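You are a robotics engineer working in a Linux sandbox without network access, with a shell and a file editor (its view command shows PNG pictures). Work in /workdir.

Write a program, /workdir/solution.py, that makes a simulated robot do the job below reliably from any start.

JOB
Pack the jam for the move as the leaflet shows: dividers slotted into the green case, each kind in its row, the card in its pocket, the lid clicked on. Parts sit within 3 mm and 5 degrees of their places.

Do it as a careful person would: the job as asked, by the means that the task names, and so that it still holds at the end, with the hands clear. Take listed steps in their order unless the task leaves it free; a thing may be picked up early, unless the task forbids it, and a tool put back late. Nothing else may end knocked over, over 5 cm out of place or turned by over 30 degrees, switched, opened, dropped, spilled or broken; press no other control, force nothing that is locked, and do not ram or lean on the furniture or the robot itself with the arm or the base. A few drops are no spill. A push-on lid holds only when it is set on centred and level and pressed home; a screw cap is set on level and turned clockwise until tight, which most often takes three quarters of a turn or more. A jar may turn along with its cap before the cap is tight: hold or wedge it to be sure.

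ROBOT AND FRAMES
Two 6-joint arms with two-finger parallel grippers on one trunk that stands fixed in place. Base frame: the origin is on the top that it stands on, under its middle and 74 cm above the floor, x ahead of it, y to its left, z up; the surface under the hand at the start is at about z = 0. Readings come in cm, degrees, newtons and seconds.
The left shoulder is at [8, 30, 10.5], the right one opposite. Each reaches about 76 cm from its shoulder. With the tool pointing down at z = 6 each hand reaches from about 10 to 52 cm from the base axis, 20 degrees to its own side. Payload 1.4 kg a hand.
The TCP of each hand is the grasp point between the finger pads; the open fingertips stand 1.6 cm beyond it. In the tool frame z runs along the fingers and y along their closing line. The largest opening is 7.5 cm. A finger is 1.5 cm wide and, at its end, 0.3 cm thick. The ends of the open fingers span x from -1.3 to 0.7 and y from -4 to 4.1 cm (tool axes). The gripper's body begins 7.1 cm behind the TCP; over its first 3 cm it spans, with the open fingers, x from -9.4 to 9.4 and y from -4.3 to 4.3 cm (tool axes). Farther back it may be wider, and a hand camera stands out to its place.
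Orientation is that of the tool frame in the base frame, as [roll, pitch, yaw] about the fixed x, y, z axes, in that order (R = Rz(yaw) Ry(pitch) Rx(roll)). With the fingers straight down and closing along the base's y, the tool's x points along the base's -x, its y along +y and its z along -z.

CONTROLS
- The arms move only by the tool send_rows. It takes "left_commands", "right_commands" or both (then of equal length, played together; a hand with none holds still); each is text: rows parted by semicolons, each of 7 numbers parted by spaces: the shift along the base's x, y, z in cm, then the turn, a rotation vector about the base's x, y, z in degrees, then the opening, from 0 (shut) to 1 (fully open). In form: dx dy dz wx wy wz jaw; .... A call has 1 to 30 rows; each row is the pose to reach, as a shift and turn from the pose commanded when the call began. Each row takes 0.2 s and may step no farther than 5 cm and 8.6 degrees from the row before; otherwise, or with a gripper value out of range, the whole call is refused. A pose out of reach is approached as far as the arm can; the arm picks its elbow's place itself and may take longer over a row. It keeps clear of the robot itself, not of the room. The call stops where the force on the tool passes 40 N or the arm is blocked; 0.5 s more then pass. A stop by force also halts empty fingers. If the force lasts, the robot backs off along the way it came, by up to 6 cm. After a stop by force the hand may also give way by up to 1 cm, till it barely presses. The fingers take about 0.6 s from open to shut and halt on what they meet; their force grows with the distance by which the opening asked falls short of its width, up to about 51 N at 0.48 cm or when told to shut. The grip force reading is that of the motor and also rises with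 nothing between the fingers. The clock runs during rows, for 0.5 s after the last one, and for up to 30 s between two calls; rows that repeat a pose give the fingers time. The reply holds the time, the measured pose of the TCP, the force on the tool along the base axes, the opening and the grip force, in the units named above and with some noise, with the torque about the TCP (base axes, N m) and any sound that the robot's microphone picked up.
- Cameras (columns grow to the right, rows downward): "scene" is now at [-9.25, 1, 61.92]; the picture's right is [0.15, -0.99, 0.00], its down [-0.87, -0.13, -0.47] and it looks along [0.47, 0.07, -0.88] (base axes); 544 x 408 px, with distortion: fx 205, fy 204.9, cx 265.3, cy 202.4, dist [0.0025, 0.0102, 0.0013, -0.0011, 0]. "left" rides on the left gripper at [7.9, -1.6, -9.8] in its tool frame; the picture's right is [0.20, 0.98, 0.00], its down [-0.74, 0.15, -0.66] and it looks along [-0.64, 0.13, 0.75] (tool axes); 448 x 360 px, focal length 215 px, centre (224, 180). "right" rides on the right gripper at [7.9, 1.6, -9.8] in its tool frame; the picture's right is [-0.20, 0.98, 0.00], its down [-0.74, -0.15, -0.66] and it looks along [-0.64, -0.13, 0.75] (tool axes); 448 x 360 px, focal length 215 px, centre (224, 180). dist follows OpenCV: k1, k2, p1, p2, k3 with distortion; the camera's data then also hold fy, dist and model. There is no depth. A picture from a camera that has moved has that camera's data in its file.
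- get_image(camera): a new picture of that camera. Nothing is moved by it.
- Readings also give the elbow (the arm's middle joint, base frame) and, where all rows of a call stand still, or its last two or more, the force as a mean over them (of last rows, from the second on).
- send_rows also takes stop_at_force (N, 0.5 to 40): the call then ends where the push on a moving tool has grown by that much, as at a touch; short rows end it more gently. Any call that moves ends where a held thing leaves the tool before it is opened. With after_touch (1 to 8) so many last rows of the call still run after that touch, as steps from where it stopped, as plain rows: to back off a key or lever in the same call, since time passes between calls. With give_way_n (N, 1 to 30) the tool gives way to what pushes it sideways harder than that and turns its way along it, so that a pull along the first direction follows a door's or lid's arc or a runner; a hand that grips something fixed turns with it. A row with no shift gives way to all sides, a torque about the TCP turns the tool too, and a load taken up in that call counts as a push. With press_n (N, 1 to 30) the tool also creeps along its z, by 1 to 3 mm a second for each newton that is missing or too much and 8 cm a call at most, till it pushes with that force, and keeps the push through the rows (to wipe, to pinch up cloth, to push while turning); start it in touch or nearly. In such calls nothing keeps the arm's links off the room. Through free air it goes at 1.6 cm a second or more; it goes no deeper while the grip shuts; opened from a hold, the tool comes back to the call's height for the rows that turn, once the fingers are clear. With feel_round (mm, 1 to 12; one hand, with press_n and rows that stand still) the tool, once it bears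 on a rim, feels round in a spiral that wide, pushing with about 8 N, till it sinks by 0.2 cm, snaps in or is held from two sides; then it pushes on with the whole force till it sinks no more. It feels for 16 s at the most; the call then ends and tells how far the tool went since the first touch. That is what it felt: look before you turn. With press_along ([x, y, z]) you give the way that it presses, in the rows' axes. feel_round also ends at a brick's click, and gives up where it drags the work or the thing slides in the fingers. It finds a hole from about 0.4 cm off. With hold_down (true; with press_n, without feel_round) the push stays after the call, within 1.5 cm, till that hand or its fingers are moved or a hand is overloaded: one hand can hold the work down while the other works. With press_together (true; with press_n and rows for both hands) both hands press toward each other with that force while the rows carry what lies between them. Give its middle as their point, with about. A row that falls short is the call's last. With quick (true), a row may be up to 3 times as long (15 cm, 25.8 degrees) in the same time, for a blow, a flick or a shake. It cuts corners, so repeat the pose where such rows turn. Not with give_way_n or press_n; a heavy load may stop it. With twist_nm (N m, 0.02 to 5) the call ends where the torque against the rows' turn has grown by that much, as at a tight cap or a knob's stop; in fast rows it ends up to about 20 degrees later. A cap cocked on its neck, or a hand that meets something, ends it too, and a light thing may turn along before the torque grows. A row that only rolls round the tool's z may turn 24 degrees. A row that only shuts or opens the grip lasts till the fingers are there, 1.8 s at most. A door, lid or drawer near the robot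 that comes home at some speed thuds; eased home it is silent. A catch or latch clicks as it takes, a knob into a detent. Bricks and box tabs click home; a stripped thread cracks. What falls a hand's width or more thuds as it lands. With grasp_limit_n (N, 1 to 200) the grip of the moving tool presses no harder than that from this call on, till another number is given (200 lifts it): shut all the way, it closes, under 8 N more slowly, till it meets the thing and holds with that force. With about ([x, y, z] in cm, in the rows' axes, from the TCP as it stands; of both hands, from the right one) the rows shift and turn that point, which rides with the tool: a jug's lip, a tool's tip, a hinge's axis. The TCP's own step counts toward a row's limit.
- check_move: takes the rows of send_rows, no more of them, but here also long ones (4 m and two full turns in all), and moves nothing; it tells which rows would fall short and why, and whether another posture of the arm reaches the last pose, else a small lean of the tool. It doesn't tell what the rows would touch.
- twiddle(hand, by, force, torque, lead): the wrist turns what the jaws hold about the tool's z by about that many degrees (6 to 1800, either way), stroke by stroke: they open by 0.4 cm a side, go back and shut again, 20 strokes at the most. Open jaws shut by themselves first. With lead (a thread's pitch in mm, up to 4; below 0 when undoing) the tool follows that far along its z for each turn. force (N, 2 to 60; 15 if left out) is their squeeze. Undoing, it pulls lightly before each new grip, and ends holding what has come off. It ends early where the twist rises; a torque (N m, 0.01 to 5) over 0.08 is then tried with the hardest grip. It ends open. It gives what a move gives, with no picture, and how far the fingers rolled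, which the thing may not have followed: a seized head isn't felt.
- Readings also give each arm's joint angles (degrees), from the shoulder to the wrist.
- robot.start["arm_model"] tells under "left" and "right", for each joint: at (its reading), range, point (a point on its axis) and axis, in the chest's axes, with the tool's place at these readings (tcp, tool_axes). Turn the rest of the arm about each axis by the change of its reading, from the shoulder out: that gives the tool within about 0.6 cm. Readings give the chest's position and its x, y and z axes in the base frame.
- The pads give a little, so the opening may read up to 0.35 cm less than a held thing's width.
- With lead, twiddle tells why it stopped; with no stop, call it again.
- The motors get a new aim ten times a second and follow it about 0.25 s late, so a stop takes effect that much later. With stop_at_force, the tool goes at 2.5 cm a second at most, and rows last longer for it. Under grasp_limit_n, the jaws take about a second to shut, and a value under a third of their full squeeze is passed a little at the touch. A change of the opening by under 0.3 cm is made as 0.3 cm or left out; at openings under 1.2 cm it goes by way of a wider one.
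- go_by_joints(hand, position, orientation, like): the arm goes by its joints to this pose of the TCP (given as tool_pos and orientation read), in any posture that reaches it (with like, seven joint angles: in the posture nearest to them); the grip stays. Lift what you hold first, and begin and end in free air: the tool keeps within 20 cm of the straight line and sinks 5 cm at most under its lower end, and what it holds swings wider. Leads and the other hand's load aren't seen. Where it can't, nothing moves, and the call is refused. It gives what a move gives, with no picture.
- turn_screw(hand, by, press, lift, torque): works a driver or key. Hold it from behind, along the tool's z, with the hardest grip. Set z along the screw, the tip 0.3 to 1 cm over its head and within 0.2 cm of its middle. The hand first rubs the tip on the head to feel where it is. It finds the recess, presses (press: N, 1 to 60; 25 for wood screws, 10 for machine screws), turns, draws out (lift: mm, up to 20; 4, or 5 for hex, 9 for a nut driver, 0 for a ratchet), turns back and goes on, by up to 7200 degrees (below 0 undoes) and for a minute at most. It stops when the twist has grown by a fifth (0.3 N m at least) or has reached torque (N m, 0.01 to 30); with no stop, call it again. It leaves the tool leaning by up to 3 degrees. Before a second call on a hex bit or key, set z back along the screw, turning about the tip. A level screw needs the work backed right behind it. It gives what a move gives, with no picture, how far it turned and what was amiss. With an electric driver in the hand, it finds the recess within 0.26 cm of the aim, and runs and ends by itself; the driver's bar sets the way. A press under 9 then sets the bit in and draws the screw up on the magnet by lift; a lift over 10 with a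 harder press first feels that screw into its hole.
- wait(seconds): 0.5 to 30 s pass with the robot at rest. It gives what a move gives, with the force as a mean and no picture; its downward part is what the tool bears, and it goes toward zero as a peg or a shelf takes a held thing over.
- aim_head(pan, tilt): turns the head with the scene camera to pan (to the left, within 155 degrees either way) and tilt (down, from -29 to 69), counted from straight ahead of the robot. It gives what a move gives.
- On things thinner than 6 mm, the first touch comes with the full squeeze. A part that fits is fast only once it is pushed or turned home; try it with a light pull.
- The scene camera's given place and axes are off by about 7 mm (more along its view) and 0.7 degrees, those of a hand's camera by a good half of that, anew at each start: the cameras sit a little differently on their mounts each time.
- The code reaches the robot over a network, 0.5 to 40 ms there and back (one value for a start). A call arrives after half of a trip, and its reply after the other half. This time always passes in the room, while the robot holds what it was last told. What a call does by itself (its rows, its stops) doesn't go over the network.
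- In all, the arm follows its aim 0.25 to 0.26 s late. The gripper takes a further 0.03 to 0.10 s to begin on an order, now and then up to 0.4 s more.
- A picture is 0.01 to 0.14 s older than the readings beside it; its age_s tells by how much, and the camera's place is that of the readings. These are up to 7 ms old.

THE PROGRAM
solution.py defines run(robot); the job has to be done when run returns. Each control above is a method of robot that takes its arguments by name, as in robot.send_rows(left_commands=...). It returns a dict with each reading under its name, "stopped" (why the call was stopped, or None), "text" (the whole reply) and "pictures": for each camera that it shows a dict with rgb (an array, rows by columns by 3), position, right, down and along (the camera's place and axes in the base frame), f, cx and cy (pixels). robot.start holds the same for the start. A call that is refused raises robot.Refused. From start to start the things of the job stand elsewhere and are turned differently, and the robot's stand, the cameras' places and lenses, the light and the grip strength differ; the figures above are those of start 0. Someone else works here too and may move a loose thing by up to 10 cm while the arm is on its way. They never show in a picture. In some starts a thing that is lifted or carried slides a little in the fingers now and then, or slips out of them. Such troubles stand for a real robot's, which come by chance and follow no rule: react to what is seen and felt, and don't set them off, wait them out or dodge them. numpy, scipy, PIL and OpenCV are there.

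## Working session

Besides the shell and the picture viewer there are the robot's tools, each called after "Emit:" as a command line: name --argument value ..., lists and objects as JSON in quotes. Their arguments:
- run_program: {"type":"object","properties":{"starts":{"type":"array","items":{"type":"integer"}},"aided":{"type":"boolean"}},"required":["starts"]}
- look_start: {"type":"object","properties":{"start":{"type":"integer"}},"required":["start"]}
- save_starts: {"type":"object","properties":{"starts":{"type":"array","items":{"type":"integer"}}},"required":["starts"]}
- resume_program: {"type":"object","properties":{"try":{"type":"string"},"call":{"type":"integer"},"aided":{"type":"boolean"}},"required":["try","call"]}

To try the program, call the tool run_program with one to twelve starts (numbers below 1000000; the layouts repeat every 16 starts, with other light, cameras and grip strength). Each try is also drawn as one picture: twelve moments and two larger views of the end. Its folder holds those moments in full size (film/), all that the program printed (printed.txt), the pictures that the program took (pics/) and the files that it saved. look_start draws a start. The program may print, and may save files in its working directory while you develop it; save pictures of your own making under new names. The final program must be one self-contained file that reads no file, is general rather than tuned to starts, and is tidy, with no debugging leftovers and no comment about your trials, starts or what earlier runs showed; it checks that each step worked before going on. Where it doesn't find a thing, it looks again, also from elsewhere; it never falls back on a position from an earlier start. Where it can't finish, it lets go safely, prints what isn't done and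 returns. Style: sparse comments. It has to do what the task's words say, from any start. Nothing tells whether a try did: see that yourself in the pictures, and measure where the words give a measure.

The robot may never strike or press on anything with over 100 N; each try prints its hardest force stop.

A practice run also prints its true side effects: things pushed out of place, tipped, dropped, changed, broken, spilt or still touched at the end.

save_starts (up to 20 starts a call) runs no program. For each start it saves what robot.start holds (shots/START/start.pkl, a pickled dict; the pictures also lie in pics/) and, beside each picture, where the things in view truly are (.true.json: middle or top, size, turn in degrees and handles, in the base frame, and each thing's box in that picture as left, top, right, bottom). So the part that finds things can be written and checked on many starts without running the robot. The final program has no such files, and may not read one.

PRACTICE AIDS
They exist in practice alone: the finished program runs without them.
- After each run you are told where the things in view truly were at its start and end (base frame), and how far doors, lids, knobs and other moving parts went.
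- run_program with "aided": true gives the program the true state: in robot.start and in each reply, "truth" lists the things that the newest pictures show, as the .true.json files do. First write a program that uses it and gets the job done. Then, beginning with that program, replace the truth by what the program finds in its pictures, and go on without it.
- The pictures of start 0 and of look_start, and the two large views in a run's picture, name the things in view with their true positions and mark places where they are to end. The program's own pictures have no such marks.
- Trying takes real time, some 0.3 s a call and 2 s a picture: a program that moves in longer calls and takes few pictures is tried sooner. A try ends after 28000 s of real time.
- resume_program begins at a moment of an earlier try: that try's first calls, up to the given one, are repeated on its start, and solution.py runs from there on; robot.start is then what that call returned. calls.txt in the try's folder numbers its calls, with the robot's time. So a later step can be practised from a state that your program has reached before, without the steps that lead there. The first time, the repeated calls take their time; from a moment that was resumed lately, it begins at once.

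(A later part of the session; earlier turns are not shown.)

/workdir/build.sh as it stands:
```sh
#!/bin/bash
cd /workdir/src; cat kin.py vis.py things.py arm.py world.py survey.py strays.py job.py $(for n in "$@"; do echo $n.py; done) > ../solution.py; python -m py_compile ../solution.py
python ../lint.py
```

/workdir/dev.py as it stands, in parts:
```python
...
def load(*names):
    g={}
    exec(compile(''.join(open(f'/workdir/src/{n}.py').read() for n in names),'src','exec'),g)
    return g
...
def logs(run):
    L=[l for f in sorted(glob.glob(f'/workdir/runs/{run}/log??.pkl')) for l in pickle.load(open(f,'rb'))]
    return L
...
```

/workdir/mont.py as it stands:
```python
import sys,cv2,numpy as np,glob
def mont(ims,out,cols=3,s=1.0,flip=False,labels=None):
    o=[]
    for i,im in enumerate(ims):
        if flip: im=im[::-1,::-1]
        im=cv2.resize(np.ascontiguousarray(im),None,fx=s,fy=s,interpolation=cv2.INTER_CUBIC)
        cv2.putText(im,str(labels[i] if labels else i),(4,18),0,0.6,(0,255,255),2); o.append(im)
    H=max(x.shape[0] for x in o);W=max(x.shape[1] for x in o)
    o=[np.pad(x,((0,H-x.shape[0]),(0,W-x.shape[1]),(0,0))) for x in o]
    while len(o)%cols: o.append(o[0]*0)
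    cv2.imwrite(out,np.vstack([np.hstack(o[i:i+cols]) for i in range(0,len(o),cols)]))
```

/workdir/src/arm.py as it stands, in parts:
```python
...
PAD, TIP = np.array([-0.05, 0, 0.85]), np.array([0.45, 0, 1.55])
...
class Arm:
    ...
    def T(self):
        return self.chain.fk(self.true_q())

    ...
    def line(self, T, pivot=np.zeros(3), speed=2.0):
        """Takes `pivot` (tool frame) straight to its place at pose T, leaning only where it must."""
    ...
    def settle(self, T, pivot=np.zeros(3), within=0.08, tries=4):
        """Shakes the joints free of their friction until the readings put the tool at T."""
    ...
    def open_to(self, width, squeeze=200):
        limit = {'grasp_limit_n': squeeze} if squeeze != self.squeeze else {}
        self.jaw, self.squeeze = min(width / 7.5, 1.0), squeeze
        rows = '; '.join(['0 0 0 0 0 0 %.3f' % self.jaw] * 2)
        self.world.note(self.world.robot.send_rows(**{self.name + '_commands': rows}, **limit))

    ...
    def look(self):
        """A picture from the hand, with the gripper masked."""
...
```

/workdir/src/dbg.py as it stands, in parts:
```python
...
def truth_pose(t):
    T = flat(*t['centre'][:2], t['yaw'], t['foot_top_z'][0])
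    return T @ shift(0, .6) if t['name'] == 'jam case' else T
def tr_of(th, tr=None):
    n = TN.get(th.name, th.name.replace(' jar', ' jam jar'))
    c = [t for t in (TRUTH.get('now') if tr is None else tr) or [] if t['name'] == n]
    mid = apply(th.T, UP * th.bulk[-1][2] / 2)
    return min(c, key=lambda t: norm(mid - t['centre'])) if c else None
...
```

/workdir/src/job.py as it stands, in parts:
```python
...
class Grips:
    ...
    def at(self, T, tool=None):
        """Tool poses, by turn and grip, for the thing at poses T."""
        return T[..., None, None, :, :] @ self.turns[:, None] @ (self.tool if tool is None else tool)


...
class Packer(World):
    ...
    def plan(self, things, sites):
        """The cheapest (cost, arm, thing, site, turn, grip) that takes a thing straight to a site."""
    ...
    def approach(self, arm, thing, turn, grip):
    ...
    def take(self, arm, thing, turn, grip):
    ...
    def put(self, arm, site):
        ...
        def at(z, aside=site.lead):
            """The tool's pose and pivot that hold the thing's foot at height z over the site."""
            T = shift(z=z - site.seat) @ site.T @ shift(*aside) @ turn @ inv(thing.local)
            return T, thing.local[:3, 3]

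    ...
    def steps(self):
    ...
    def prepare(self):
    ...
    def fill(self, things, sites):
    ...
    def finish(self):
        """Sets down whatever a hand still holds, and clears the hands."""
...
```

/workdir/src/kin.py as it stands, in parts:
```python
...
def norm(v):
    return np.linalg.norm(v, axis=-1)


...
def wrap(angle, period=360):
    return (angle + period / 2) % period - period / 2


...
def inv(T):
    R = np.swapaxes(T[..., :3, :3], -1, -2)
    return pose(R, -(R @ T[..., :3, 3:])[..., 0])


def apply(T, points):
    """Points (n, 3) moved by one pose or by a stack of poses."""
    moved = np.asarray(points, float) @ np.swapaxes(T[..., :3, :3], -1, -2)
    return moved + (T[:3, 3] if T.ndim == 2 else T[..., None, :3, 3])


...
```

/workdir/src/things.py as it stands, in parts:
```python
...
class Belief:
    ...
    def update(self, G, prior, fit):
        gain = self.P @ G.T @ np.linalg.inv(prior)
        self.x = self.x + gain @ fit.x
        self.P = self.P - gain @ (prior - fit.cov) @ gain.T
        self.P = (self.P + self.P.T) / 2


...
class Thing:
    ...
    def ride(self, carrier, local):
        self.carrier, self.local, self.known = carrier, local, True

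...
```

```bash
cd /workdir; cat dev.py show.py; cat src/vis.py
```

```text
import pickle, json, glob, sys, numpy as np, cv2
from mont import mont
np.set_printoptions(precision=2,suppress=True,linewidth=170)
def load(*names):
    g={}
    exec(compile(''.join(open(f'/workdir/src/{n}.py').read() for n in names),'src','exec'),g)
    return g
def gam(x,g=0.7): return (255*(np.clip(x,0,255)/255.)**g).astype(np.uint8)
def canvas(pic,s=2): return cv2.resize(gam(pic.rgb[:,:,::-1]),None,fx=s,fy=s,interpolation=cv2.INTER_CUBIC)
def dots(im,uv,col,s=2,r=1):
    for p in np.asarray(uv).reshape(-1,2):
        if np.abs(p).max()<5000: cv2.circle(im,tuple(np.rint(((p+0.5)*s-0.5)*16).astype(int)),int(r*16),col,-1,cv2.LINE_AA,4)
def logs(run):
    L=[l for f in sorted(glob.glob(f'/workdir/runs/{run}/log??.pkl')) for l in pickle.load(open(f,'rb'))]
    return L
def mkpic(g,l):
    p=g['Picture'].__new__(g['Picture']); p.__dict__.update(l['pic']); p.rgb=cv2.imdecode(p.rgb,1).astype(np.float32); p.hidden=cv2.imdecode(p.hidden,0); p.arm=None; return p
def mkworld(g,l=None,start=0):
    class Rb: pass
    Rb.start=pickle.load(open(f'/workdir/shots/{start}/start.pkl','rb')); w=g['Packer'](Rb())
    if l:
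        s=l['state']; w.belief.x=s['x'].copy(); w.leaflet=s['leaflet']; w.sides=s.get('sides',w.sides); by={'case':w.case,'rack':w.rack,'left':w.arms[0],'right':w.arms[1],None:None,'table':g['Table']}
        for a,(q,wd,m,sl) in zip(w.arms,s['arms']): a.q,a.width,a.mount,a.slack=q,wd,m,sl
        for t,(k,T,c,loc,*fl) in zip(w.things,s["things"]):
            t.known,t.seen,t.carrier,t.local=k,k,by[c],loc
            if c in('left','right'): by[c].held=t
    return w
from dev import *
g=load('kin','vis','things','arm','world','survey','strays','job','dbg'); globals().update(g)
ims=[];lab=[]
for a in sys.argv[1:]:
    r,ns=a.split(':'); L=logs(r)
    for n in map(int,ns.split(',')):
        l=min(L,key=lambda l:abs(l['n']-n)); w=mkworld(g,l); p=mkpic(g,l); im=canvas(p,1.25)
        for th in w.present():
            if th is not w.rack and apply(inv(p.T),th.T[:3,3])[2]>3 and (l['tag']=='scene' or norm(th.xy-p.T[:2,3])<22):
                for s in th.shapes:
                    for k,P,N in s.outline(p,inv(p.T)@th.T,True)[:1]: dots(im,p.pixels(apply(th.T,P[::2])),(255,0,255) if th.name!='fig jar' else (0,255,255),1.25,.8)
        ims.append(im if l['tag']=='scene' else im[:360]); lab.append(f"{r[4:]} {l['n']}")
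mont(ims,'v/a.png',3,1,labels=lab)


# ---------------------------------------------------------------- colours

def chroma(c):
    return np.log((c[..., 0] + 6) / (c[..., 1] + 6)), np.log((c[..., 2] + 6) / (c[..., 1] + 6))


def green(c):
    r, b = chroma(c)
    return ramp(-r, -0.04, 0.16) * ramp(b, 0.08, 0.0)


def blue(c):
    r, b = chroma(c)
    return ramp(b - r, 0.0, 0.4) * ramp(-r, -0.06, 0.04) * ramp(b, -0.04, 0.04)


def red(c):
    r, b = chroma(c)
    return ramp(r + 0.5 * b, 0.1, 0.35) * ramp(b, 0.1, 0.02)


def yellow(c):
    r, b = chroma(c)
    glare = ramp(c @ [-1, 2, -1], 22, 40) * ramp(c[..., 0], 225, 248)
    return np.maximum(ramp(-r - 0.5 * b, 0.03, 0.18) * ramp(r, -0.1, -0.02) * ramp(-b, 0.28, 0.42), glare)


def purple(c):
    r, b = chroma(c)
    return ramp(b, 0.0, 0.14) * ramp(r, -0.02, 0.07)


def pale(c):
    r, b = chroma(c)
    return ramp(b, -0.34, -0.12) * ramp(np.abs(r - 0.05), 0.3, 0.15) * ramp(b, 0.15, 0.05)


def hue(c):
    """Any change of this marks an edge."""
    return np.stack(chroma(c) + (0.5 * bright(c),), -1) * 1.5


def bright(c):
    return np.log(c.mean(-1) + 8)


def jam(c):
    return -0.8 * np.log(c[..., 2] + 15)


def ink(c):
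    return np.log(c.min(-1) + 25)


def dark(c):
    return -np.log(c.max(-1) + 25)


# ---------------------------------------------------------------- pictures

class Picture:
    def __init__(self, shot):
        self.rgb = shot['rgb'].astype(np.float32)
        self.f = np.array([shot['f'], shot.get('fy', shot['f'])])
        self.centre = np.array([shot['cx'], shot['cy']]) - 0.5
        self.dist = np.array(shot.get('dist', np.zeros(5)), float)
        axes = Rotation.from_matrix(np.c_[shot['right'], shot['down'], shot['along']])
        self.T = pose(axes.as_matrix(), shot['position'])
        self.size = np.array(self.rgb.shape[1::-1])
        self.hidden, self.arm = np.zeros(self.rgb.shape[:2], np.uint8), None

    def distort(self, xy):
        if not self.dist.any():
            return xy
        k1, k2, p1, p2, k3 = self.dist[:5]
        x, y = xy[..., 0], xy[..., 1]
        r2 = np.minimum(x * x + y * y, 4)
        g = 1 + r2 * (k1 + r2 * (k2 + r2 * k3))
        return np.stack([x * g + 2 * p1 * x * y + p2 * (r2 + 2 * x * x),
                         y * g + 2 * p2 * x * y + p1 * (r2 + 2 * y * y)], -1)

    def project(self, points):
        """Pixels of points given in the camera's frame."""
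        return self.distort(points[..., :2] / np.maximum(points[..., 2:], 0.3)) * self.f + self.centre

    def pixels(self, points):
        return self.project(apply(inv(self.T), points))

    def rays(self, uv):
        xy = want = (uv - self.centre) / self.f
        for _ in range(8 if self.dist.any() else 0):
            xy = xy + want - self.distort(xy)
        return np.concatenate([xy, np.ones(xy.shape[:-1] + (1,))], -1)

    def on_plane(self, uv, z):
        d = self.rays(uv) @ self.T[:3, :3].T
        return self.T[:3, 3] + d * ((z - self.T[2, 3]) / np.minimum(d[..., 2], -1e-3))[..., None]

    def sample(self, uv, image=None):
        image = self.rgb if image is None else image
        grid = uv.reshape(len(uv), -1, 2).astype(np.float32)
        values = cv2.remap(image, grid, None, cv2.INTER_LINEAR, borderMode=cv2.BORDER_REPLICATE)
        return values.reshape(uv.shape[:-1] + image.shape[2:])

    def shows(self, uv, border=2):
        inside = ((uv >= border) & (uv <= self.size - 1 - border)).all(-1)
        ij = np.clip(np.rint(uv), 0, self.size - 1).astype(int)
        return inside & (self.hidden[ij[..., 1], ij[..., 0]] == 0)

    def hull(self, points):
        return cv2.convexHull(np.rint(np.clip(self.project(points), -5000, 5000)).astype(np.int32))

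    def hide(self, points, margin):
        """Marks the convex hull of points in the camera's frame as covered."""
        cv2.fillConvexPoly(self.hidden, self.hull(points), 1)
        cv2.polylines(self.hidden, [self.hull(points)], True, 1, 2 * margin + 1)

    def unveiled(self, points):
        """A copy without the haze of a clear sheet that spans points in the camera's frame."""
        pic, mask = copy.copy(self), cv2.fillConvexPoly(np.zeros_like(self.hidden), self.hull(points), 1)
        veil = np.percentile(self.rgb[(mask > 0) & (self.hidden == 0)], 12, axis=0)
        pic.rgb = np.where(mask[..., None], np.clip((self.rgb - 0.85 * veil) * 2, 0, 255), self.rgb).astype(np.float32)
        return pic

    def edges(self, uv, normal, key, reach):
        """Distance along each normal to where `key` drops, and how clear that drop is."""
        reach = np.ceil(reach)
        s = np.arange(-reach - 4, reach + 4.1, 0.5)
        line = uv[:, None] + s[:, None] * normal[:, None]
        side = normal[:, None, ::-1] * [1, -1]
        profile = sum(self.sample(line + t * side) for t in (-1, 0, 1)) / 3
        value, seen = key(profile), self.shows(line, 0)
        n, i = len(s) - 16, np.arange(len(uv))
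        drop = sum(value[:, 8 - k:8 - k + n] - value[:, 8 + k:8 + k + n] for k in (1, 2, 3, 4)) / 4
        drop = norm(drop) if drop.ndim == 3 else drop
        drop = drop * (seen[:, 4:4 + n] & seen[:, 12:12 + n])
        k = np.argmax(drop * (1 - 0.5 * (s[8:-8] / reach) ** 2), 1)
        # The place itself comes from the slope of the light, which blur does not shift.
        window = (profile[i[:, None], k[:, None] + np.arange(17)] / 255) ** 2.2
        level = np.einsum('nsc,nc->ns', window, window[:, 3:6].mean(1) - window[:, 11:14].mean(1))
        slope = np.maximum(level[:, :-2] - level[:, 2:], 0)
        slope /= slope.max(1, keepdims=True) + 1e-12
        at, x = np.zeros(len(uv)), np.arange(-7, 8) * 0.5
        for _ in range(4):
            w = slope ** 2 * np.exp(-0.5 * ((x - at[:, None]) / 1.2) ** 2) + 1e-9
            at = (w * x).sum(1) / w.sum(1)
        return s[k + 8] + at, drop[i, k] * (np.abs(at) < 2.5)


class Fit:
    """Fits parameters x, zero on average with covariance `prior`, so that outlines meet edges.

    outlines(x, close) lists (key, points, normals); place(x) is the pose of the points in the camera.
    """

    def __init__(self, pic, outlines, place, prior, reaches, x=None):
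        L = np.linalg.cholesky(prior)
        self.x = np.zeros(len(L)) if x is None else x
        self.cov, self.share, self.count = prior, 0.0, 0
        for reach in reaches:
            groups = [g for g in outlines(self.x, reach <= 3) if len(g[1])]
            if not groups:
                self.share, self.count = 0.0, 0
                return
            points, normals = (np.vstack([g[i] for g in groups]) for i in (1, 2))

            def across(x):
                return (pic.project(apply(place(x), points)) * normals).sum(1)

            found = np.hstack([pic.edges(pic.project(apply(place(self.x), p)), n, key, reach)
                               for key, p, n in groups])
            want, trust = across(self.x) + found[0], ramp(found[1], 0.08, 0.3)
            for scale in (1, 0.5, 0.25, 0.2):
                now = across(self.x)
                J = np.stack([across(self.x + d) - now for d in L.T * 1e-3], 1) * 1e3
                miss = want - now
                w = trust / (1 + (miss / max(scale * reach, 0.6)) ** 2) ** 2 / max(0.9, 0.3 * reach) ** 2
                H = J.T @ (w[:, None] * J) + np.eye(len(L))
                self.x = self.x + L @ np.linalg.solve(H, J.T @ (w * miss) - np.linalg.solve(L, self.x))
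            good = (trust > 0.3) & (np.abs(want - across(self.x)) < 1.1)
            self.cov, self.share, self.count = L @ np.linalg.inv(H) @ L.T, good.mean(), good.sum()


# ---------------------------------------------------------------- shapes

def picture_normals(pic, T, points, ways):
    """Pixels of edge points, the edges' normals there, and whether the edges are usable."""
    P = apply(T, points)
    uv = pic.project(P)
    along = pic.project(P + 0.05 * ways @ T[:3, :3].T) - uv
    length = norm(along) + 1e-9
    usable = (P[:, 2] > 2) & pic.shows(uv) & (length * P[:, 2] > 0.005 * pic.f[0])
    return uv, along[:, ::-1] * [1, -1] / length[:, None], usable


def middles(length, spacing):
    """The middles of equal pieces of a length, as fractions of it."""
    count = max(round(length / spacing), 1)
    return (np.arange(count) + 0.5) / count


class Boxes:
    """A shape of one colour, made of boxes (x0, x1, y0, y1, z0, z1)."""

    def __init__(self, boxes, key, spacing=0.5, usable=None, crease=None, close=None, clear=False, rounding=0.0):
        boxes = np.array(boxes, float) + np.tile([rounding, -rounding], 3)
        self.lo, self.hi, self.key, self.crease = boxes[:, 0::2], boxes[:, 1::2], key, crease
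        self.close, self.clear, self.rounding = close or key, clear, rounding
        points, ways = [], []
        for lo, hi in zip(self.lo, self.hi):
            for way in np.eye(3):
                n = int((hi - lo) @ way / spacing) or int(close is not None)
                for u, v in ((0, 0), (0, 1), (1, 0), (1, 1)):
                    corner = u * np.roll(way, 1) + v * np.roll(way, 2)
                    points.append(lo + (hi - lo) * (corner + np.outer(np.arange(n) + 0.5, way) / max(n, 1)))
                    ways.append(np.tile(way, (n, 1)))
        points, ways = np.vstack(points), np.vstack(ways)
        keep = usable(points) if usable else slice(None)
        self.points, self.ways = points[keep], ways[keep]

    def hits(self, T, rays):
        """Depth and face axis that camera rays meet; T is the shape's pose in the camera."""
        origin, d = inv(T)[:3, 3], rays @ T[:3, :3]
        d = np.where(np.abs(d) < 1e-9, 1e-9, d)[:, None]
        a, b = (self.lo - origin) / d, (self.hi - origin) / d
        near = np.minimum(a, b)
        t = near.max(2)
        t = np.where((t < np.maximum(a, b).min(2)) & (t > 0), t, np.inf)
        i, k = np.arange(len(rays)), t.argmin(1)
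        return t[i, k], near[i, k].argmax(1)

    def depth(self, T, rays):
        return self.hits(T, rays)[0]

    def surface(self, spacing):
        """For each part, points on it and their outward normals, as long as the area that they stand for."""
        points, normals, lo, size = [], [], self.lo[0] - self.rounding, self.hi[0] - self.lo[0] + 2 * self.rounding
        for axis, side in itertools.product(range(3), (0, 1)):
            cuts = [[side] if i == axis else middles(size[i], spacing) for i in range(3)]
            face = lo + size * np.array(list(itertools.product(*cuts)))
            points.append(face)
            area = size.prod() / size[axis] / len(face)
            normals.append(np.tile(np.eye(3)[axis] * (2 * side - 1) * area, (len(face), 1)))
        return [(np.vstack(points), np.vstack(normals))]

    def outline(self, pic, T, close):
        """Visible edges as (key, points, picture normals that point out of the key)."""
        uv, n, ok = picture_normals(pic, T, self.points, self.ways)
        z = apply(T, self.points)[:, 2]
        ok[ok] = self.depth(T, pic.rays(uv[ok])) > z[ok] - 0.03
        points, uv, n, z = self.points[ok], uv[ok], n[ok], z[ok]
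        depth, face = map(np.array, zip(*[self.hits(T, pic.rays(uv + s * n)) for s in (-1.6, -0.1, 0.1, 1.6)]))
        hit = np.isfinite(depth)
        groups = [(self.close if close else self.key, hit[1] & ~hit[2] & ~hit[3], hit[2] & ~hit[1] & ~hit[0])]
        if self.crease and tilt(pic.T @ T) < 40:
            top = (face == 2) & (np.abs(depth - z) < 0.8)
            wall = hit & (face != 2) & self.crease(points)
            groups.append((bright, top[:2].all(0) & wall[2:].all(0), top[2:].all(0) & wall[:2].all(0)))
        groups = [(key, a | b, np.where(a[:, None], n, -n)) for key, a, b in groups]
        out = np.c_[groups[0][2], -(groups[0][2] * pic.rays(uv)[:, :2]).sum(1)]
        points = points + self.rounding * (out / norm(out)[:, None]) @ T[:3, :3]
        return [(key, points[used], normals[used]) for key, used, normals in groups]


class Round:
    """A jar: cylinders (radius, z0, z1) on one axis, the last of them the cap."""

    def __init__(self, cylinders, key):
        self.radius, self.z0, self.z1 = np.array(cylinders, float).T
        self.key, self.clear = key, False

    def depths(self, T, rays):
        origin, d = inv(T)[:3, 3], rays @ T[:3, :3]
        a, b = (d[:, :2] ** 2).sum(1)[:, None] + 1e-12, (d[:, :2] @ origin[:2])[:, None]
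        room = b * b - a * (origin[:2] @ origin[:2] - self.radius ** 2)
        root = np.sqrt(np.maximum(room, 0))
        ends = [(z - origin[2]) / (d[:, 2:] + 1e-12) for z in (self.z0, self.z1)]
        near = np.maximum((-b - root) / a, np.minimum(*ends))
        far = np.minimum((-b + root) / a, np.maximum(*ends))
        return np.where((room > 0) & (near < far) & (near > 0), near, np.inf)

    def depth(self, T, rays):
        return self.depths(T, rays).min(1)

    def surface(self, spacing):
        parts = []
        for radius, z0, z1, end in zip(self.radius, self.z0, self.z1, (-1, 1)):
            ring = spin(2, 360 * middles(2 * np.pi * radius, spacing))[:, :, 0]
            wall = (ring * radius + UP * (z0 + (z1 - z0) * middles(z1 - z0, spacing))[:, None, None]).reshape(-1, 3)
            count = int(np.pi * (radius / spacing) ** 2)
            disc = spin(2, 137.5 * np.arange(count))[:, :, 0] * radius * np.sqrt(middles(count, 1))[:, None]
            normals = [wall * [1, 1, 0] * 2 * np.pi * (z1 - z0) / len(wall),
                       np.tile(UP * end * np.pi * radius ** 2 / count, (count, 1))]
            parts.append((np.vstack([wall, disc + UP * (z1 if end > 0 else z0)]), np.vstack(normals)))
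        return parts

    def outline(self, pic, T, close):
        eye, ring = inv(T)[:3, 3], spin(2, np.arange(0, 360, 5))[:, :, 0]
        top, neck, radius = self.z1[-1], self.z0[-1], self.radius[-1]
        wall, face = ring @ eye > radius, eye[2] > top
        spread = np.degrees(np.arccos(min(radius / (norm(eye[:2]) + 1e-6), 1)))
        flanks = spin(2, np.degrees(np.arctan2(eye[1], eye[0])) + np.array([spread, -spread]))[:, :, 0]

        def edge(key, out, r, z, inward, width=0.0):
            """Edge points whose key lies toward `inward`, in a band at least `width` pixels wide."""
            points = out * r + np.multiply.outer(z, UP)
            ways = np.tile(UP, (len(out), 1)) if np.ndim(z) else np.cross(UP, out)
            uv, n, ok = picture_normals(pic, T, points, ways)
            band = (n * (uv - pic.project(apply(T, points + inward)))).sum(1)
            ok &= np.abs(band) > width
            return hue if close else key, points[ok], (n * np.sign(band)[:, None])[ok]

        def flank(key, r, heights):
            out = np.repeat(flanks, len(heights), 0)
            return edge(key, out, r, np.tile(heights, 2), -out, 0 if spread > 30 else np.inf)

        rim = ring[wall != face]
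        groups = [edge(self.key, rim, radius - 0.02, top - 0.05, -rim if face else -UP),
                  flank(self.key, radius, np.linspace(neck + 0.2, top - 0.3, 4)),
                  flank(jam, self.radius[0] - 0.02, np.linspace(1.5, neck - 0.9, 7)),
                  edge(hue, ring[wall & (eye[2] > neck - 2)], radius, neck, 1.1 * UP, 4.5)]
        return groups + [edge(hue, ring[wall & face], radius - 0.02, top - 0.05, -1.1 * UP, 4.5)] * close
```

```bash
cd /workdir; cat > t40.py <<'E'
# when do seated jars / the card move relative to the case?
from dev import *
g=load('kin','vis','things','arm','world','survey','strays','job','dbg'); globals().update(g)
sys.stdout=sys.__stdout__
for run in sys.argv[1:]:
    L=logs(run); last={}; lc=None
    print('==',run)
    for l in L:
        tr=l['truth'] or []
        c=[t for t in tr if t['name']=='jam case']
        if not c: continue
        C=truth_pose(c[0]); cc=np.r_[c[0]['centre'][:2],c[0]['yaw']]
        if lc is not None and (norm(cc[:2]-lc[:2])>0.05 or abs(wrap(cc[2]-lc[2]))>0.1): print(l['n'],'case',cc)
        lc=cc
        for t in tr:
            if 'jar' in t['name'] or 'card' in t['name']:
                p=apply(inv(C),t['centre'])
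                if abs(p[2]-3.8)<0.15 and abs(p[0])<9 and abs(p[1])<11:
                    k=(t['name'][:5],round(p[0]/5.9)); v=np.r_[t['centre'][:2],t['tilt']]
                    if k not in last or np.abs(v-last[k]).max()>0.05: print(l['n'],k,p[:2],t['tilt'], v[:2])
                    last[k]=v
E
python t40.py 027_start24 | tail -50; python - <<'E'
from dev import *
L=logs('027_start24'); print(L[-1]['truth'][:3])
E
```

```text
== 027_start24
87 case [ 33.6  -8.2 -91. ]
246 ('fragi', 0) [  0.17 -10.5 ] 4 [23.7 -8.2]
278 ('cherr', -1) [-6.01  5.7 ] 0 [40.  -2.3]
283 ('cherr', -1) [-6.01  5.8 ] 1 [40.1 -2.3]
285 ('cherr', -1) [-6.01  5.8 ] 0 [40.1 -2.3]
312 ('cherr', 0) [-0.11  5.9 ] 0 [40.1 -8.2]
317 ('cherr', 0) [-0.31  5.9 ] 0 [40.1 -8. ]
322 ('cherr', 0) [-0.01  5.8 ] 0 [40.  -8.3]
353 ('cherr', 1) [5.78 6.1 ] 0 [ 40.2 -14.1]
358 ('cherr', 1) [5.69 6.  ] 0 [ 40.1 -14. ]
416 ('peach', -1) [-6.11 -0.21] 1 [34.1 -2.1]
421 ('peach', -1) [-6.01 -0.  ] 1 [34.3 -2.2]
423 ('peach', -1) [-6.01 -0.  ] 0 [34.3 -2.2]
447 ('peach', 0) [-0.11  0.1 ] 1 [34.3 -8.1]
451 ('peach', 0) [-0.21 -0.  ] 1 [34.2 -8. ]
456 ('peach', 0) [-0.11 -0.1 ] 1 [34.1 -8.1]
458 ('peach', 0) [-0.11 -0.1 ] 0 [34.1 -8.1]
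487 ('peach', 1) [ 6.1  -0.29] 1 [ 33.8 -14.3]
492 ('peach', 1) [ 5.99 -0.1 ] 1 [ 34.  -14.2]
496 ('peach', 1) [5.89 0.  ] 1 [ 34.1 -14.1]
498 ('peach', 1) [5.89 0.  ] 0 [ 34.1 -14.1]
503 ('peach', 1) [ 5.99 -0.1 ] 1 [ 34.  -14.2]
507 ('peach', 1) [ 5.89 -0.1 ] 1 [ 34.  -14.1]
511 ('cherr', -1) [-6.11  5.79] 0 [40.1 -2.2]
511 ('peach', 1) [5.79 0.1 ] 0 [ 34.2 -14. ]
540 ('fig j', 0) [-0.  -6.1] 0 [28.1 -8.1]
545 ('fig j', 0) [-0.01 -6.  ] 0 [28.2 -8.1]
576 ('fig j', -1) [-6.01 -5.91] 0 [28.4 -2.1]
608 ('fig j', 1) [ 6.1  -6.09] 1 [ 28.  -14.2]
612 ('fig j', 1) [ 6.  -6.1] 0 [ 28.  -14.1]
615 case [ 33.6  -8.2 -90. ]
615 ('fig j', 1) [ 5.6 -6.2] 1 [ 28.  -13.8]
620 ('cherr', 0) [0.1 5.9] 0 [40.1 -8.3]
620 ('fig j', 1) [ 6. -6.] 0 [ 28.2 -14.2]
628 ('fig j', 1) [ 5.9 -6.2] 0 [ 28.  -14.1]
632 ('fig j', 1) [ 5.8 -6. ] 0 [ 28.2 -14. ]
668 ('cherr', 0) [0.  5.9] 0 [40.1 -8.2]
668 ('peach', 0) [-0.1  0. ] 0 [34.2 -8.1]
668 ('fig j', -1) [-6.2 -5.8] 0 [28.4 -2. ]
[{'name': 'jam case', 'centre': [33.6, -8.2, 2.6], 'size': [19.2, 20.4, 5.2], 'yaw': -90.0, 'tilt': 0, 'foot_top_z': [0.0, 5.2]}, {'name': 'white divider', 'centre': [37.2, -8.2, 2.6], 'size': [17.2, 0.3, 4.4], 'yaw': -91.0, 'tilt': 0, 'foot_top_z': [0.4, 4.8]}, {'name': 'blue divider', 'centre': [34.2, -11.1, 2.6], 'size': [17.2, 0.3, 4.4], 'yaw': 180.0, 'tilt': 0, 'foot_top_z': [0.4, 4.8]}]
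```

```bash
cd /workdir; for s in 16 19 24 22; do echo == $s; grep -E "refit card|DONE card" runs/027_start$s/debug.txt | tail -7 | sed -E 's/ +/ /g; s/\[ /[/g'| cut -c1-170; done; python show.py 027_start24:243,246 027_start19:220 2>&1 | tail -3; grep -n "DONE card" -B12 runs/027_start24/debug.txt | cut -c1-150 | head -30
```

```text
== 16
 181 refit card [0.17 -0.01 0.02 -0.05 -0.14 -0.03] 0.87/53 z 8.19 | true [30.6 3.8 11.7] err [-0.04 -0.02 0.11] yaw 0.3 tilt 0.0/0.3
 184 refit card [0.01 -0. -0.02 -0.04 -0.1 0.01] 0.87/54 z 7.70 | true [0.5 -10.5 11.1] err [0.06 0.07 0.01] yaw 0.5 tilt 5.0/4.3
 187 refit card [0.02 -0.01 -0.02 -0.05 -0.09 -0.01] 0.87/54 z 3.62 | true [0. -10.5 7.1] err [0.03 0.07 0.08] yaw -0.5 tilt 0.0/0.3
 192 refit card [0.01 -0. 0. 0.01 -0.05 -0.01] 0.84/51 z 3.54 | true [0.1 -10.2 7. ] err [0.11 0.11 0.06] yaw 0.2 tilt 0.0/0.2
 199 refit card [-0.02 0. -0.02 0.01 -0.03 -0. ] 0.77/24 z 0.66 | true [0. -10.3 4.1] err [0.08 0.15 0.04] yaw -0.2 tilt 0.0/0.3
 204 refit card [-0. 0.01 -0.09 -0.9 -0.13 -0.04] 0.66/39 z 0.40 | true [0.1 -10.2 3.8] err [0.1 0.07 0. ] yaw 0.0 tilt 3.0/0.0
 DONE card [-0. 0.01 -0.09 -0.9 -0.13 -0.04] 0.66 | true [0.1 -10.2 3.8] err [0.1 0.07 0. ] yaw 0.0 tilt 3.0/0.0
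== 19
 186 refit card [0.14 -0.02 0.06 -0.04 -0.03 -0.01] 0.81/51 z 7.88 | true [-29.04 -4.41 11.4 ] err [0.11 -0.21 0.12] yaw 0.3 tilt 0.0/0.4
 189 refit card [0.03 -0. 0.01 0. -0.04 0.01] 0.92/58 z 8.42 | true [0.37 -10.1 12. ] err [0.07 0.01 0.19] yaw 0.5 tilt 4.0/3.9
 192 refit card [0.03 -0.01 -0.01 -0.05 -0.11 0.02] 0.94/59 z 3.49 | true [-0.03 -10.4 7. ] err [-0.07 0. 0.11] yaw 0.7 tilt 0.0/0.3
 197 refit card [0.03 -0.01 -0.01 -0.04 -0.09 0.02] 0.89/56 z 3.64 | true [0.17 -10.4 7.2 ] err [0.02 -0.02 0.16] yaw 0.7 tilt 0.0/0.1
 204 refit card [0.01 -0. -0. 0.01 -0.02 0.01] 0.94/30 z 0.62 | true [-0.03 -10.3 4.1 ] err [-0.03 0.03 0.08] yaw 0.2 tilt 0.0/0.1
 209 refit card [-0.03 0.01 -0.16 -2.27 -0.04 0.1 ] 0.84/49 z 0.40 | true [-0.03 -10.1 3.8 ] err [-0.03 0.17 0. ] yaw 0.0 tilt 3.0/0.0
 DONE card [-0.03 0.01 -0.16 -2.27 -0.04 0.1 ] 0.84 | true [-0.03 -10.1 3.8 ] err [-0.03 0.17 0. ] yaw 0.0 tilt 3.0/0.0
== 24
 230 refit card [0. 0.01 -0.03 0. -0.08 -0.03] 0.66/42 z 7.83 | true [26.17 -4.14 11.3 ] err [-0.04 0.3 0.07] yaw 0.6 tilt 0.0/0.4
 233 refit card [0. -0.01 -0.02 -0.08 -0.02 -0.01] 0.83/53 z 8.15 | true [-0.03 -10.5 11.5 ] err [0.05 0.04 -0.05] yaw 0.6 tilt 0.0/0.0
 236 refit card [0.01 -0. -0.02 -0.06 -0.04 -0.02] 0.84/54 z 3.62 | true [0.07 -10.4 7. ] err [0.07 0.09 -0.02] yaw 0.8 tilt 0.0/0.1
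 238 refit card [0. -0. -0.03 -0.06 -0.04 -0.02] 0.84/54 z 3.67 | true [0.07 -10.3 7. ] err [0.06 0.12 -0.07] yaw 0.8 tilt 0.0/0.1
 241 refit card [-0.01 0.01 -0.02 -0.01 0.02 -0.01] 0.70/23 z 0.78 | true [-0.03 -10.3 4.1 ] err [0.06 0.09 -0.08] yaw 0.9 tilt 0.0/0.0
 246 refit card [-0.03 0.05 0.04 -1.24 -0.37 0.01] 0.43/26 z 0.40 | true [0.17 -10.5 3.8 ] err [0.17 -0.23 0. ] yaw 0.0 tilt 4.0/0.0
 DONE card [-0.03 0.05 0.04 -1.24 -0.37 0.01] 0.43 | true [0.17 -10.5 3.8 ] err [0.17 -0.23 0. ] yaw 0.0 tilt 4.0/0.0
== 22
 202 refit card [0. 0. -0. -0.01 0.07 -0.02] 0.89/54 z 3.58 | true [-0.13 -10.5 6.9 ] err [-0.02 0.01 -0.08] yaw 0.1 tilt 0.0/0.2
 206 refit card [0.01 -0.01 -0.01 -0.04 -0.11 -0. ] 0.93/57 z 3.70 | true [-0.03 -10.4 7.1 ] err [-0.04 0. -0. ] yaw -0.0 tilt 0.0/0.2
 209 refit card [0.02 -0.01 -0.01 -0.05 -0.08 -0. ] 0.93/57 z 3.71 | true [-0.13 -10.3 7. ] err [0.04 0.08 -0.11] yaw 0.1 tilt 0.0/0.3
 214 refit card [0.01 -0.01 -0.01 -0.04 -0.07 -0. ] 0.93/57 z 3.70 | true [-0.03 -10.4 7.1 ] err [-0.01 0.06 0. ] yaw -0.1 tilt 0.0/0.0
 220 refit card [0.02 -0.01 0. 0. 0.02 0.01] 0.94/31 z 0.89 | true [-0.03 -10.3 4.2 ] err [-0. 0.04 -0.09] yaw -0.1 tilt 1.0/0.4
 225 refit card [-0.01 -0.1 -0.08 0.7 0.29 -0.19] 0.85/50 z 0.40 | true [-0.03 -10.3 3.8 ] err [-0.03 -0.03 0. ] yaw 0.0 tilt 0.0/0.0
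 DONE card [-0.01 -0.1 -0.08 0.7 0.29 -0.19] 0.85 | true [-0.03 -10.3 3.8 ] err [-0.03 -0.03 0. ] yaw 0.0 tilt 0.0/0.0
156-  settle 0.12 lift 0.15 [0. 0. 0.]
157-  236 see case [-0.02 -0.03 -0.01 -0.35  0.   -0.04] [-0.    0.01 -0.  ] 0.88/377
158-  236 refit card [ 0.01 -0.   -0.02 -0.06 -0.04 -0.02] 0.84/54 z 3.62 | true [  0.07 -10.4    7.  ] err [ 0.07  0.09 -0.02] yaw 0.8 tilt 0.0/0.1
159-  settle 0.05 lift 0.16 [0. 0. 0.]
160-  238 see case [ 0.01  0.   -0.01 -0.14 -0.01  0.05] [ 0.   -0.01 -0.02] 0.88/380
161-  238 refit card [ 0.   -0.   -0.03 -0.06 -0.04 -0.02] 0.84/54 z 3.67 | true [  0.07 -10.3    7.  ] err [ 0.06  0.12 -0.07] yaw 0.8 tilt 0.0/0.1
162-  settle 0.04 lift 0.16 [0. 0. 0.]
163-  241 see case [-0.01 -0.02 -0.   -0.23  0.03  0.03] [-0.    0.   -0.04] 0.87/340
164-  241 refit card [-0.01  0.01 -0.02 -0.01  0.02 -0.01] 0.70/23 z 0.78 | true [ -0.03 -10.3    4.1 ] err [ 0.06  0.09 -0.08] yaw 0.9 tilt 0.0/0.0
165-  settle 0.09 lift 2.02 [0. 0. 0.]
166-  246 see case [-0.01  0.01 -0.01 -0.17 -0.03  0.07] [ 0.02 -0.02 -0.02] 0.86/386
167-  246 refit card [-0.03  0.05  0.04 -1.24 -0.37  0.01] 0.43/26 z 0.40 | true [  0.17 -10.5    3.8 ] err [ 0.17 -0.23  0.  ] yaw 0.0 tilt 4.0/0.0
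168: DONE card [-0.03  0.05  0.04 -1.24 -0.37  0.01] 0.43  | true [  0.17 -10.5    3.8 ] err [ 0.17 -0.23  0.  ] yaw 0.0 tilt 4.0/0.0
```

```bash
cd /workdir; cat > src/ex12.py <<'E'
# card release experiment
def tell(w, arm, tag):
    pic = arm.look(); t, c = tr_of(w.plates[4]), tr_of(w.case)
    if t and c:
        p = apply(inv(truth_pose(c)), t['centre']); pad = apply(inv(w.case.T) @ arm.T, PAD)
        print('EXP', tag, 'card', p, t['tilt'], 'pad', pad, 'F', arm.force)
MODE = [0]
def set_down(self, arm, site, at):
    arm.lift = 0.1
    arm.line(*at(site.seat + 0.4, np.zeros(2)), 1.0); arm.settle(*at(site.seat + 0.3, np.zeros(2)), 0.08 if MODE[0] else 0.3, 2); tell(self, arm, 'mode%d above' % MODE[0])
    arm.lift = 0.0
    arm.line(*at(site.seat - [0.2, 0.2, 0.0][MODE[0]], np.zeros(2)), 0.5); tell(self, arm, ' down')
def let_go(self, arm, site):
    thing, arm.held, arm.lift = arm.held, None, 0.0
    arm.open_to(1.4); tell(self, arm, ' open'); thing.ride(site.carrier, site.local)
Packer.set_down, Packer.let_go = set_down, let_go
def body(w):
    w.prepare()
    for i in range(9):
        MODE[0] = i % 3
        things, sites = list(w.steps())[4]
        if i:
            _, arm, thing, site, turn, grip = w.plan(things, sites)
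            w.approach(arm, thing, turn, grip); w.take(arm, thing, turn, grip); sites[0].tries = 5; w.put(arm, sites[0])
        else: w.fill(things, sites)
        arm = min(w.arms, key=lambda a: norm(a.T[:2, 3] - w.case.xy)); tell(w, arm, ' risen')
    w.finish()
E
./build.sh dbg ex6 ex12
```

```text
ATTR? w sum 288
```

Emit:
run_program --starts '[16,19,24,22]' --aided true

```text
start 16: the program ran to its end; ended at 395 s after 293 calls; force stops 0; side effects: jam card is still touched; picture: runs/028_start16/film.png
truly, at the start (base frame, cm): jam case middle [27.1, 15.1, 2.6], turned -90.0 degrees; white divider middle [36.7, -4.5, 3.0], turned 155.0 degrees; blue divider middle [34.2, -9.9, 3.0], turned 155.0 degrees; white divider middle [35.4, -7.2, 3.0], turned 155.0 degrees; blue divider middle [32.9, -12.7, 3.0], turned 155.0 degrees; fragile card middle [31.6, -15.4, 4.2], turned 155.0 degrees; cherry jam jar middle [24.1, 32.4, 3.4], turned -98.0 degrees; cherry jam jar middle [43.3, 37.4, 3.4], turned 53.0 degrees; peach jam jar middle [34.2, 34.0, 3.4], turned -115.0 degrees; peach jam jar middle [14.2, 47.1, 3.4], turned -55.0 degrees; peach jam jar middle [34.7, 46.8, 3.4], turned -75.0 degrees; fig jam jar middle [0.3, 18.0, 3.4], turned -115.0 degrees; fig jam jar middle [25.7, 54.9, 3.4], turned 25.0 degrees; fig jam jar middle [10.9, 9.5, 3.4], turned -38.0 degrees; clear lid middle [27.7, -33.6, 2.8], turned -169.0 degrees; slotted block middle [34.2, -9.9, 1.1], turned -115.0 degrees
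truly, at the end (base frame, cm): jam case middle [27.1, 15.1, 2.6], turned -90.0 degrees; white divider middle [36.7, -4.5, 3.0], turned 155.0 degrees; blue divider middle [34.1, -9.9, 3.0], turned 155.0 degrees; white divider middle [35.4, -7.2, 3.0], turned 155.0 degrees; blue divider middle [32.9, -12.7, 3.0], turned 155.0 degrees; fragile card middle [17.1, 15.3, 6.2], turned -90.0 degrees; cherry jam jar middle [24.1, 32.4, 3.4], turned -98.0 degrees; cherry jam jar middle [23.8, 41.5, 3.4], turned 169.0 degrees; peach jam jar middle [34.2, 34.0, 3.4], turned -115.0 degrees; fig jam jar middle [0.3, 18.0, 3.4], turned -115.0 degrees; fig jam jar middle [25.7, 54.9, 3.4], turned 25.0 degrees; fig jam jar middle [10.9, 9.5, 3.4], turned -38.0 degrees; clear lid middle [27.7, -33.6, 2.8], turned -169.0 degrees; slotted block middle [34.1, -9.9, 1.1], turned -115.0 degrees; jam leaflet middle [57.3, 9.3, 13.3], turned -89.0 degrees
Trace rm, thing, turn, grip); w.take(arm, thing, turn, grip); sites[0].tries = 5; w.put(arm, sites[0]) File "solution.py", line 2244, in g r = f(*a, **k) File "solution.py", line 1959, in put self.insert(arm, site, at) File "solution.py", line 1998, in insert raise Trouble('the %s does not go in' % thing.name) <run_path>.Trouble: the card does not go in 
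 0 drops 0 troubles
END t=394/492

start 19: the program ran to its end; ended at 1097 s after 836 calls; force stops 0; side effects: none; picture: runs/028_start19/film.png
truly, at the start (base frame, cm): jam case middle [35.4, -3.4, 2.6], turned 89.0 degrees; white divider middle [39.4, -20.6, 3.0], turned 176.0 degrees; blue divider middle [39.1, -26.6, 3.0], turned 176.0 degrees; white divider middle [39.2, -23.6, 3.0], turned 176.0 degrees; blue divider middle [38.9, -29.6, 3.0], turned 176.0 degrees; fragile card middle [38.7, -32.6, 4.2], turned 176.0 degrees; cherry jam jar middle [25.6, 34.2, 3.4], turned 83.0 degrees; cherry jam jar middle [33.6, 11.9, 3.4], turned 15.0 degrees; cherry jam jar middle [38.1, 36.8, 3.4], turned -149.0 degrees; peach jam jar middle [28.5, 24.7, 3.4], turned 140.0 degrees; peach jam jar middle [54.7, 18.9, 3.4], turned -16.0 degrees; peach jam jar middle [51.0, 36.2, 3.4], turned -102.0 degrees; fig jam jar middle [43.4, 12.2, 3.4], turned 139.0 degrees; fig jam jar middle [17.4, -18.1, 3.4], turned 58.0 degrees; fig jam jar middle [5.8, 8.4, 3.4], turned 96.0 degrees; clear lid middle [34.4, -52.2, 2.8], turned 47.0 degrees
truly, at the end (base frame, cm): jam case middle [35.3, -3.5, 2.6], turned 89.0 degrees; white divider middle [39.4, -20.6, 3.0], turned 176.0 degrees; blue divider middle [39.1, -26.6, 3.0], turned 176.0 degrees; white divider middle [39.2, -23.6, 3.0], turned 176.0 degrees; blue divider middle [38.9, -29.6, 3.0], turned 176.0 degrees; fragile card middle [45.0, -3.7, 3.8], turned -91.0 degrees; cherry jam jar middle [25.6, 34.2, 3.4], turned 83.0 degrees; cherry jam jar middle [33.6, 11.9, 3.4], turned 15.0 degrees; cherry jam jar middle [38.1, 36.8, 3.4], turned -149.0 degrees; peach jam jar middle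 [28.5, 24.7, 3.4], turned 140.0 degrees; peach jam jar middle [54.7, 18.9, 3.4], turned -16.0 degrees; peach jam jar middle [51.0, 36.2, 3.4], turned -102.0 degrees; fig jam jar middle [43.4, 12.2, 3.4], turned 139.0 degrees; fig jam jar middle [17.4, -18.1, 3.4], turned 58.0 degrees; fig jam jar middle [5.8, 8.4, 3.4], turned 96.0 degrees; clear lid middle [34.4, -52.2, 2.8], turned 47.0 degrees
 0 drops 1 troubles
END t=1097/1431

start 24: the program ran to its end; ended at 466 s after 397 calls; force stops 0; side effects: none; picture: runs/028_start24/film.png
truly, at the start (base frame, cm): jam case middle [33.5, -8.2, 2.6], turned -91.0 degrees; white divider middle [30.6, -22.4, 3.0], turned 175.0 degrees; blue divider middle [30.1, -28.3, 3.0], turned 175.0 degrees; white divider middle [30.3, -25.4, 3.0], turned 175.0 degrees; blue divider middle [29.8, -31.3, 3.0], turned 175.0 degrees; fragile card middle [29.6, -34.3, 4.2], turned 175.0 degrees; cherry jam jar middle [35.5, 17.4, 3.4], turned 116.0 degrees; cherry jam jar middle [56.5, 13.6, 3.4], turned 75.0 degrees; cherry jam jar middle [44.8, 25.9, 3.4], turned 110.0 degrees; peach jam jar middle [49.8, 36.1, 3.4], turned -23.0 degrees; peach jam jar middle [27.9, 17.5, 3.4], turned 5.0 degrees; peach jam jar middle [32.9, 29.8, 3.4], turned 142.0 degrees; fig jam jar middle [18.8, 21.1, 3.4], turned 33.0 degrees; fig jam jar middle [15.8, -1.0, 3.4], turned -81.0 degrees; fig jam jar middle [20.4, 11.3, 3.4], turned 154.0 degrees; clear lid middle [36.7, -52.7, 2.8], turned -138.0 degrees
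truly, at the end (base frame, cm): jam case middle [33.6, -8.2, 2.6], turned -91.0 degrees; white divider middle [30.6, -22.4, 3.0], turned 175.0 degrees; blue divider middle [30.1, -28.3, 3.0], turned 175.0 degrees; white divider middle [30.3, -25.4, 3.0], turned 175.0 degrees; blue divider middle [29.8, -31.3, 3.0], turned 175.0 degrees; fragile card middle [23.9, -8.0, 3.8], turned -91.0 degrees; cherry jam jar middle [35.5, 17.4, 3.4], turned 116.0 degrees; cherry jam jar middle [56.5, 13.6, 3.4], turned 75.0 degrees; cherry jam jar middle [44.8, 25.9, 3.4], turned 110.0 degrees; peach jam jar middle [49.8, 36.1, 3.4], turned -23.0 degrees; peach jam jar middle [27.9, 17.5, 3.4], turned 5.0 degrees; peach jam jar middle [32.9, 29.8, 3.4], turned 142.0 degrees; fig jam jar middle [18.8, 21.1, 3.4], turned 33.0 degrees; fig jam jar middle [15.8, -1.0, 3.4], turned -81.0 degrees; fig jam jar middle [20.4, 11.3, 3.4], turned 154.0 degrees; clear lid middle [36.7, -52.7, 2.8], turned -138.0 degrees
 0 drops 0 troubles
END t=466/592

start 22: the program ran to its end; ended at 439 s after 388 calls; force stops 0; side effects: none; picture: runs/028_start22/film.png
truly, at the start (base frame, cm): jam case middle [21.6, 2.7, 2.6], turned -1.0 degrees; white divider middle [31.2, -12.9, 3.0], turned 158.0 degrees; blue divider middle [28.9, -18.4, 3.0], turned 158.0 degrees; white divider middle [30.0, -15.6, 3.0], turned 158.0 degrees; blue divider middle [27.7, -21.2, 3.0], turned 158.0 degrees; fragile card middle [26.6, -24.0, 4.2], turned 158.0 degrees; cherry jam jar middle [53.7, 48.6, 3.4], turned 113.0 degrees; cherry jam jar middle [30.9, 23.9, 3.4], turned 53.0 degrees; cherry jam jar middle [37.6, -2.5, 3.4], turned 7.0 degrees; peach jam jar middle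 [16.1, 47.3, 3.4], turned 14.0 degrees; peach jam jar middle [35.8, 11.4, 3.4], turned -11.0 degrees; peach jam jar middle [24.5, 47.5, 3.4], turned -55.0 degrees; fig jam jar middle [45.8, 14.1, 3.4], turned -169.0 degrees; fig jam jar middle [16.1, 23.0, 3.4], turned -130.0 degrees; fig jam jar middle [42.3, 34.7, 3.4], turned 3.0 degrees; clear lid middle [39.6, -44.9, 2.8], turned 150.0 degrees
truly, at the end (base frame, cm): jam case middle [21.6, 2.6, 2.6], turned -1.0 degrees; white divider middle [31.2, -12.8, 3.0], turned 158.0 degrees; blue divider middle [28.9, -18.4, 3.0], turned 158.0 degrees; white divider middle [30.0, -15.6, 3.0], turned 158.0 degrees; blue divider middle [27.8, -21.2, 3.0], turned 158.0 degrees; fragile card middle [21.6, -7.1, 3.8], turned 179.0 degrees; cherry jam jar middle [53.7, 48.6, 3.4], turned 113.0 degrees; cherry jam jar middle [30.9, 23.9, 3.4], turned 53.0 degrees; cherry jam jar middle [37.6, -2.5, 3.4], turned 7.0 degrees; peach jam jar middle [16.1, 47.3, 3.4], turned 14.0 degrees; peach jam jar middle [35.8, 11.4, 3.4], turned -11.0 degrees; peach jam jar middle [24.5, 47.5, 3.4], turned -55.0 degrees; fig jam jar middle [45.8, 14.1, 3.4], turned -169.0 degrees; fig jam jar middle [16.1, 23.0, 3.4], turned -130.0 degrees; fig jam jar middle [42.3, 34.7, 3.4], turned 3.0 degrees; clear lid middle [33.4, -48.0, 2.8], turned 150.0 degrees
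 0 drops 0 troubles
END t=439/560
```

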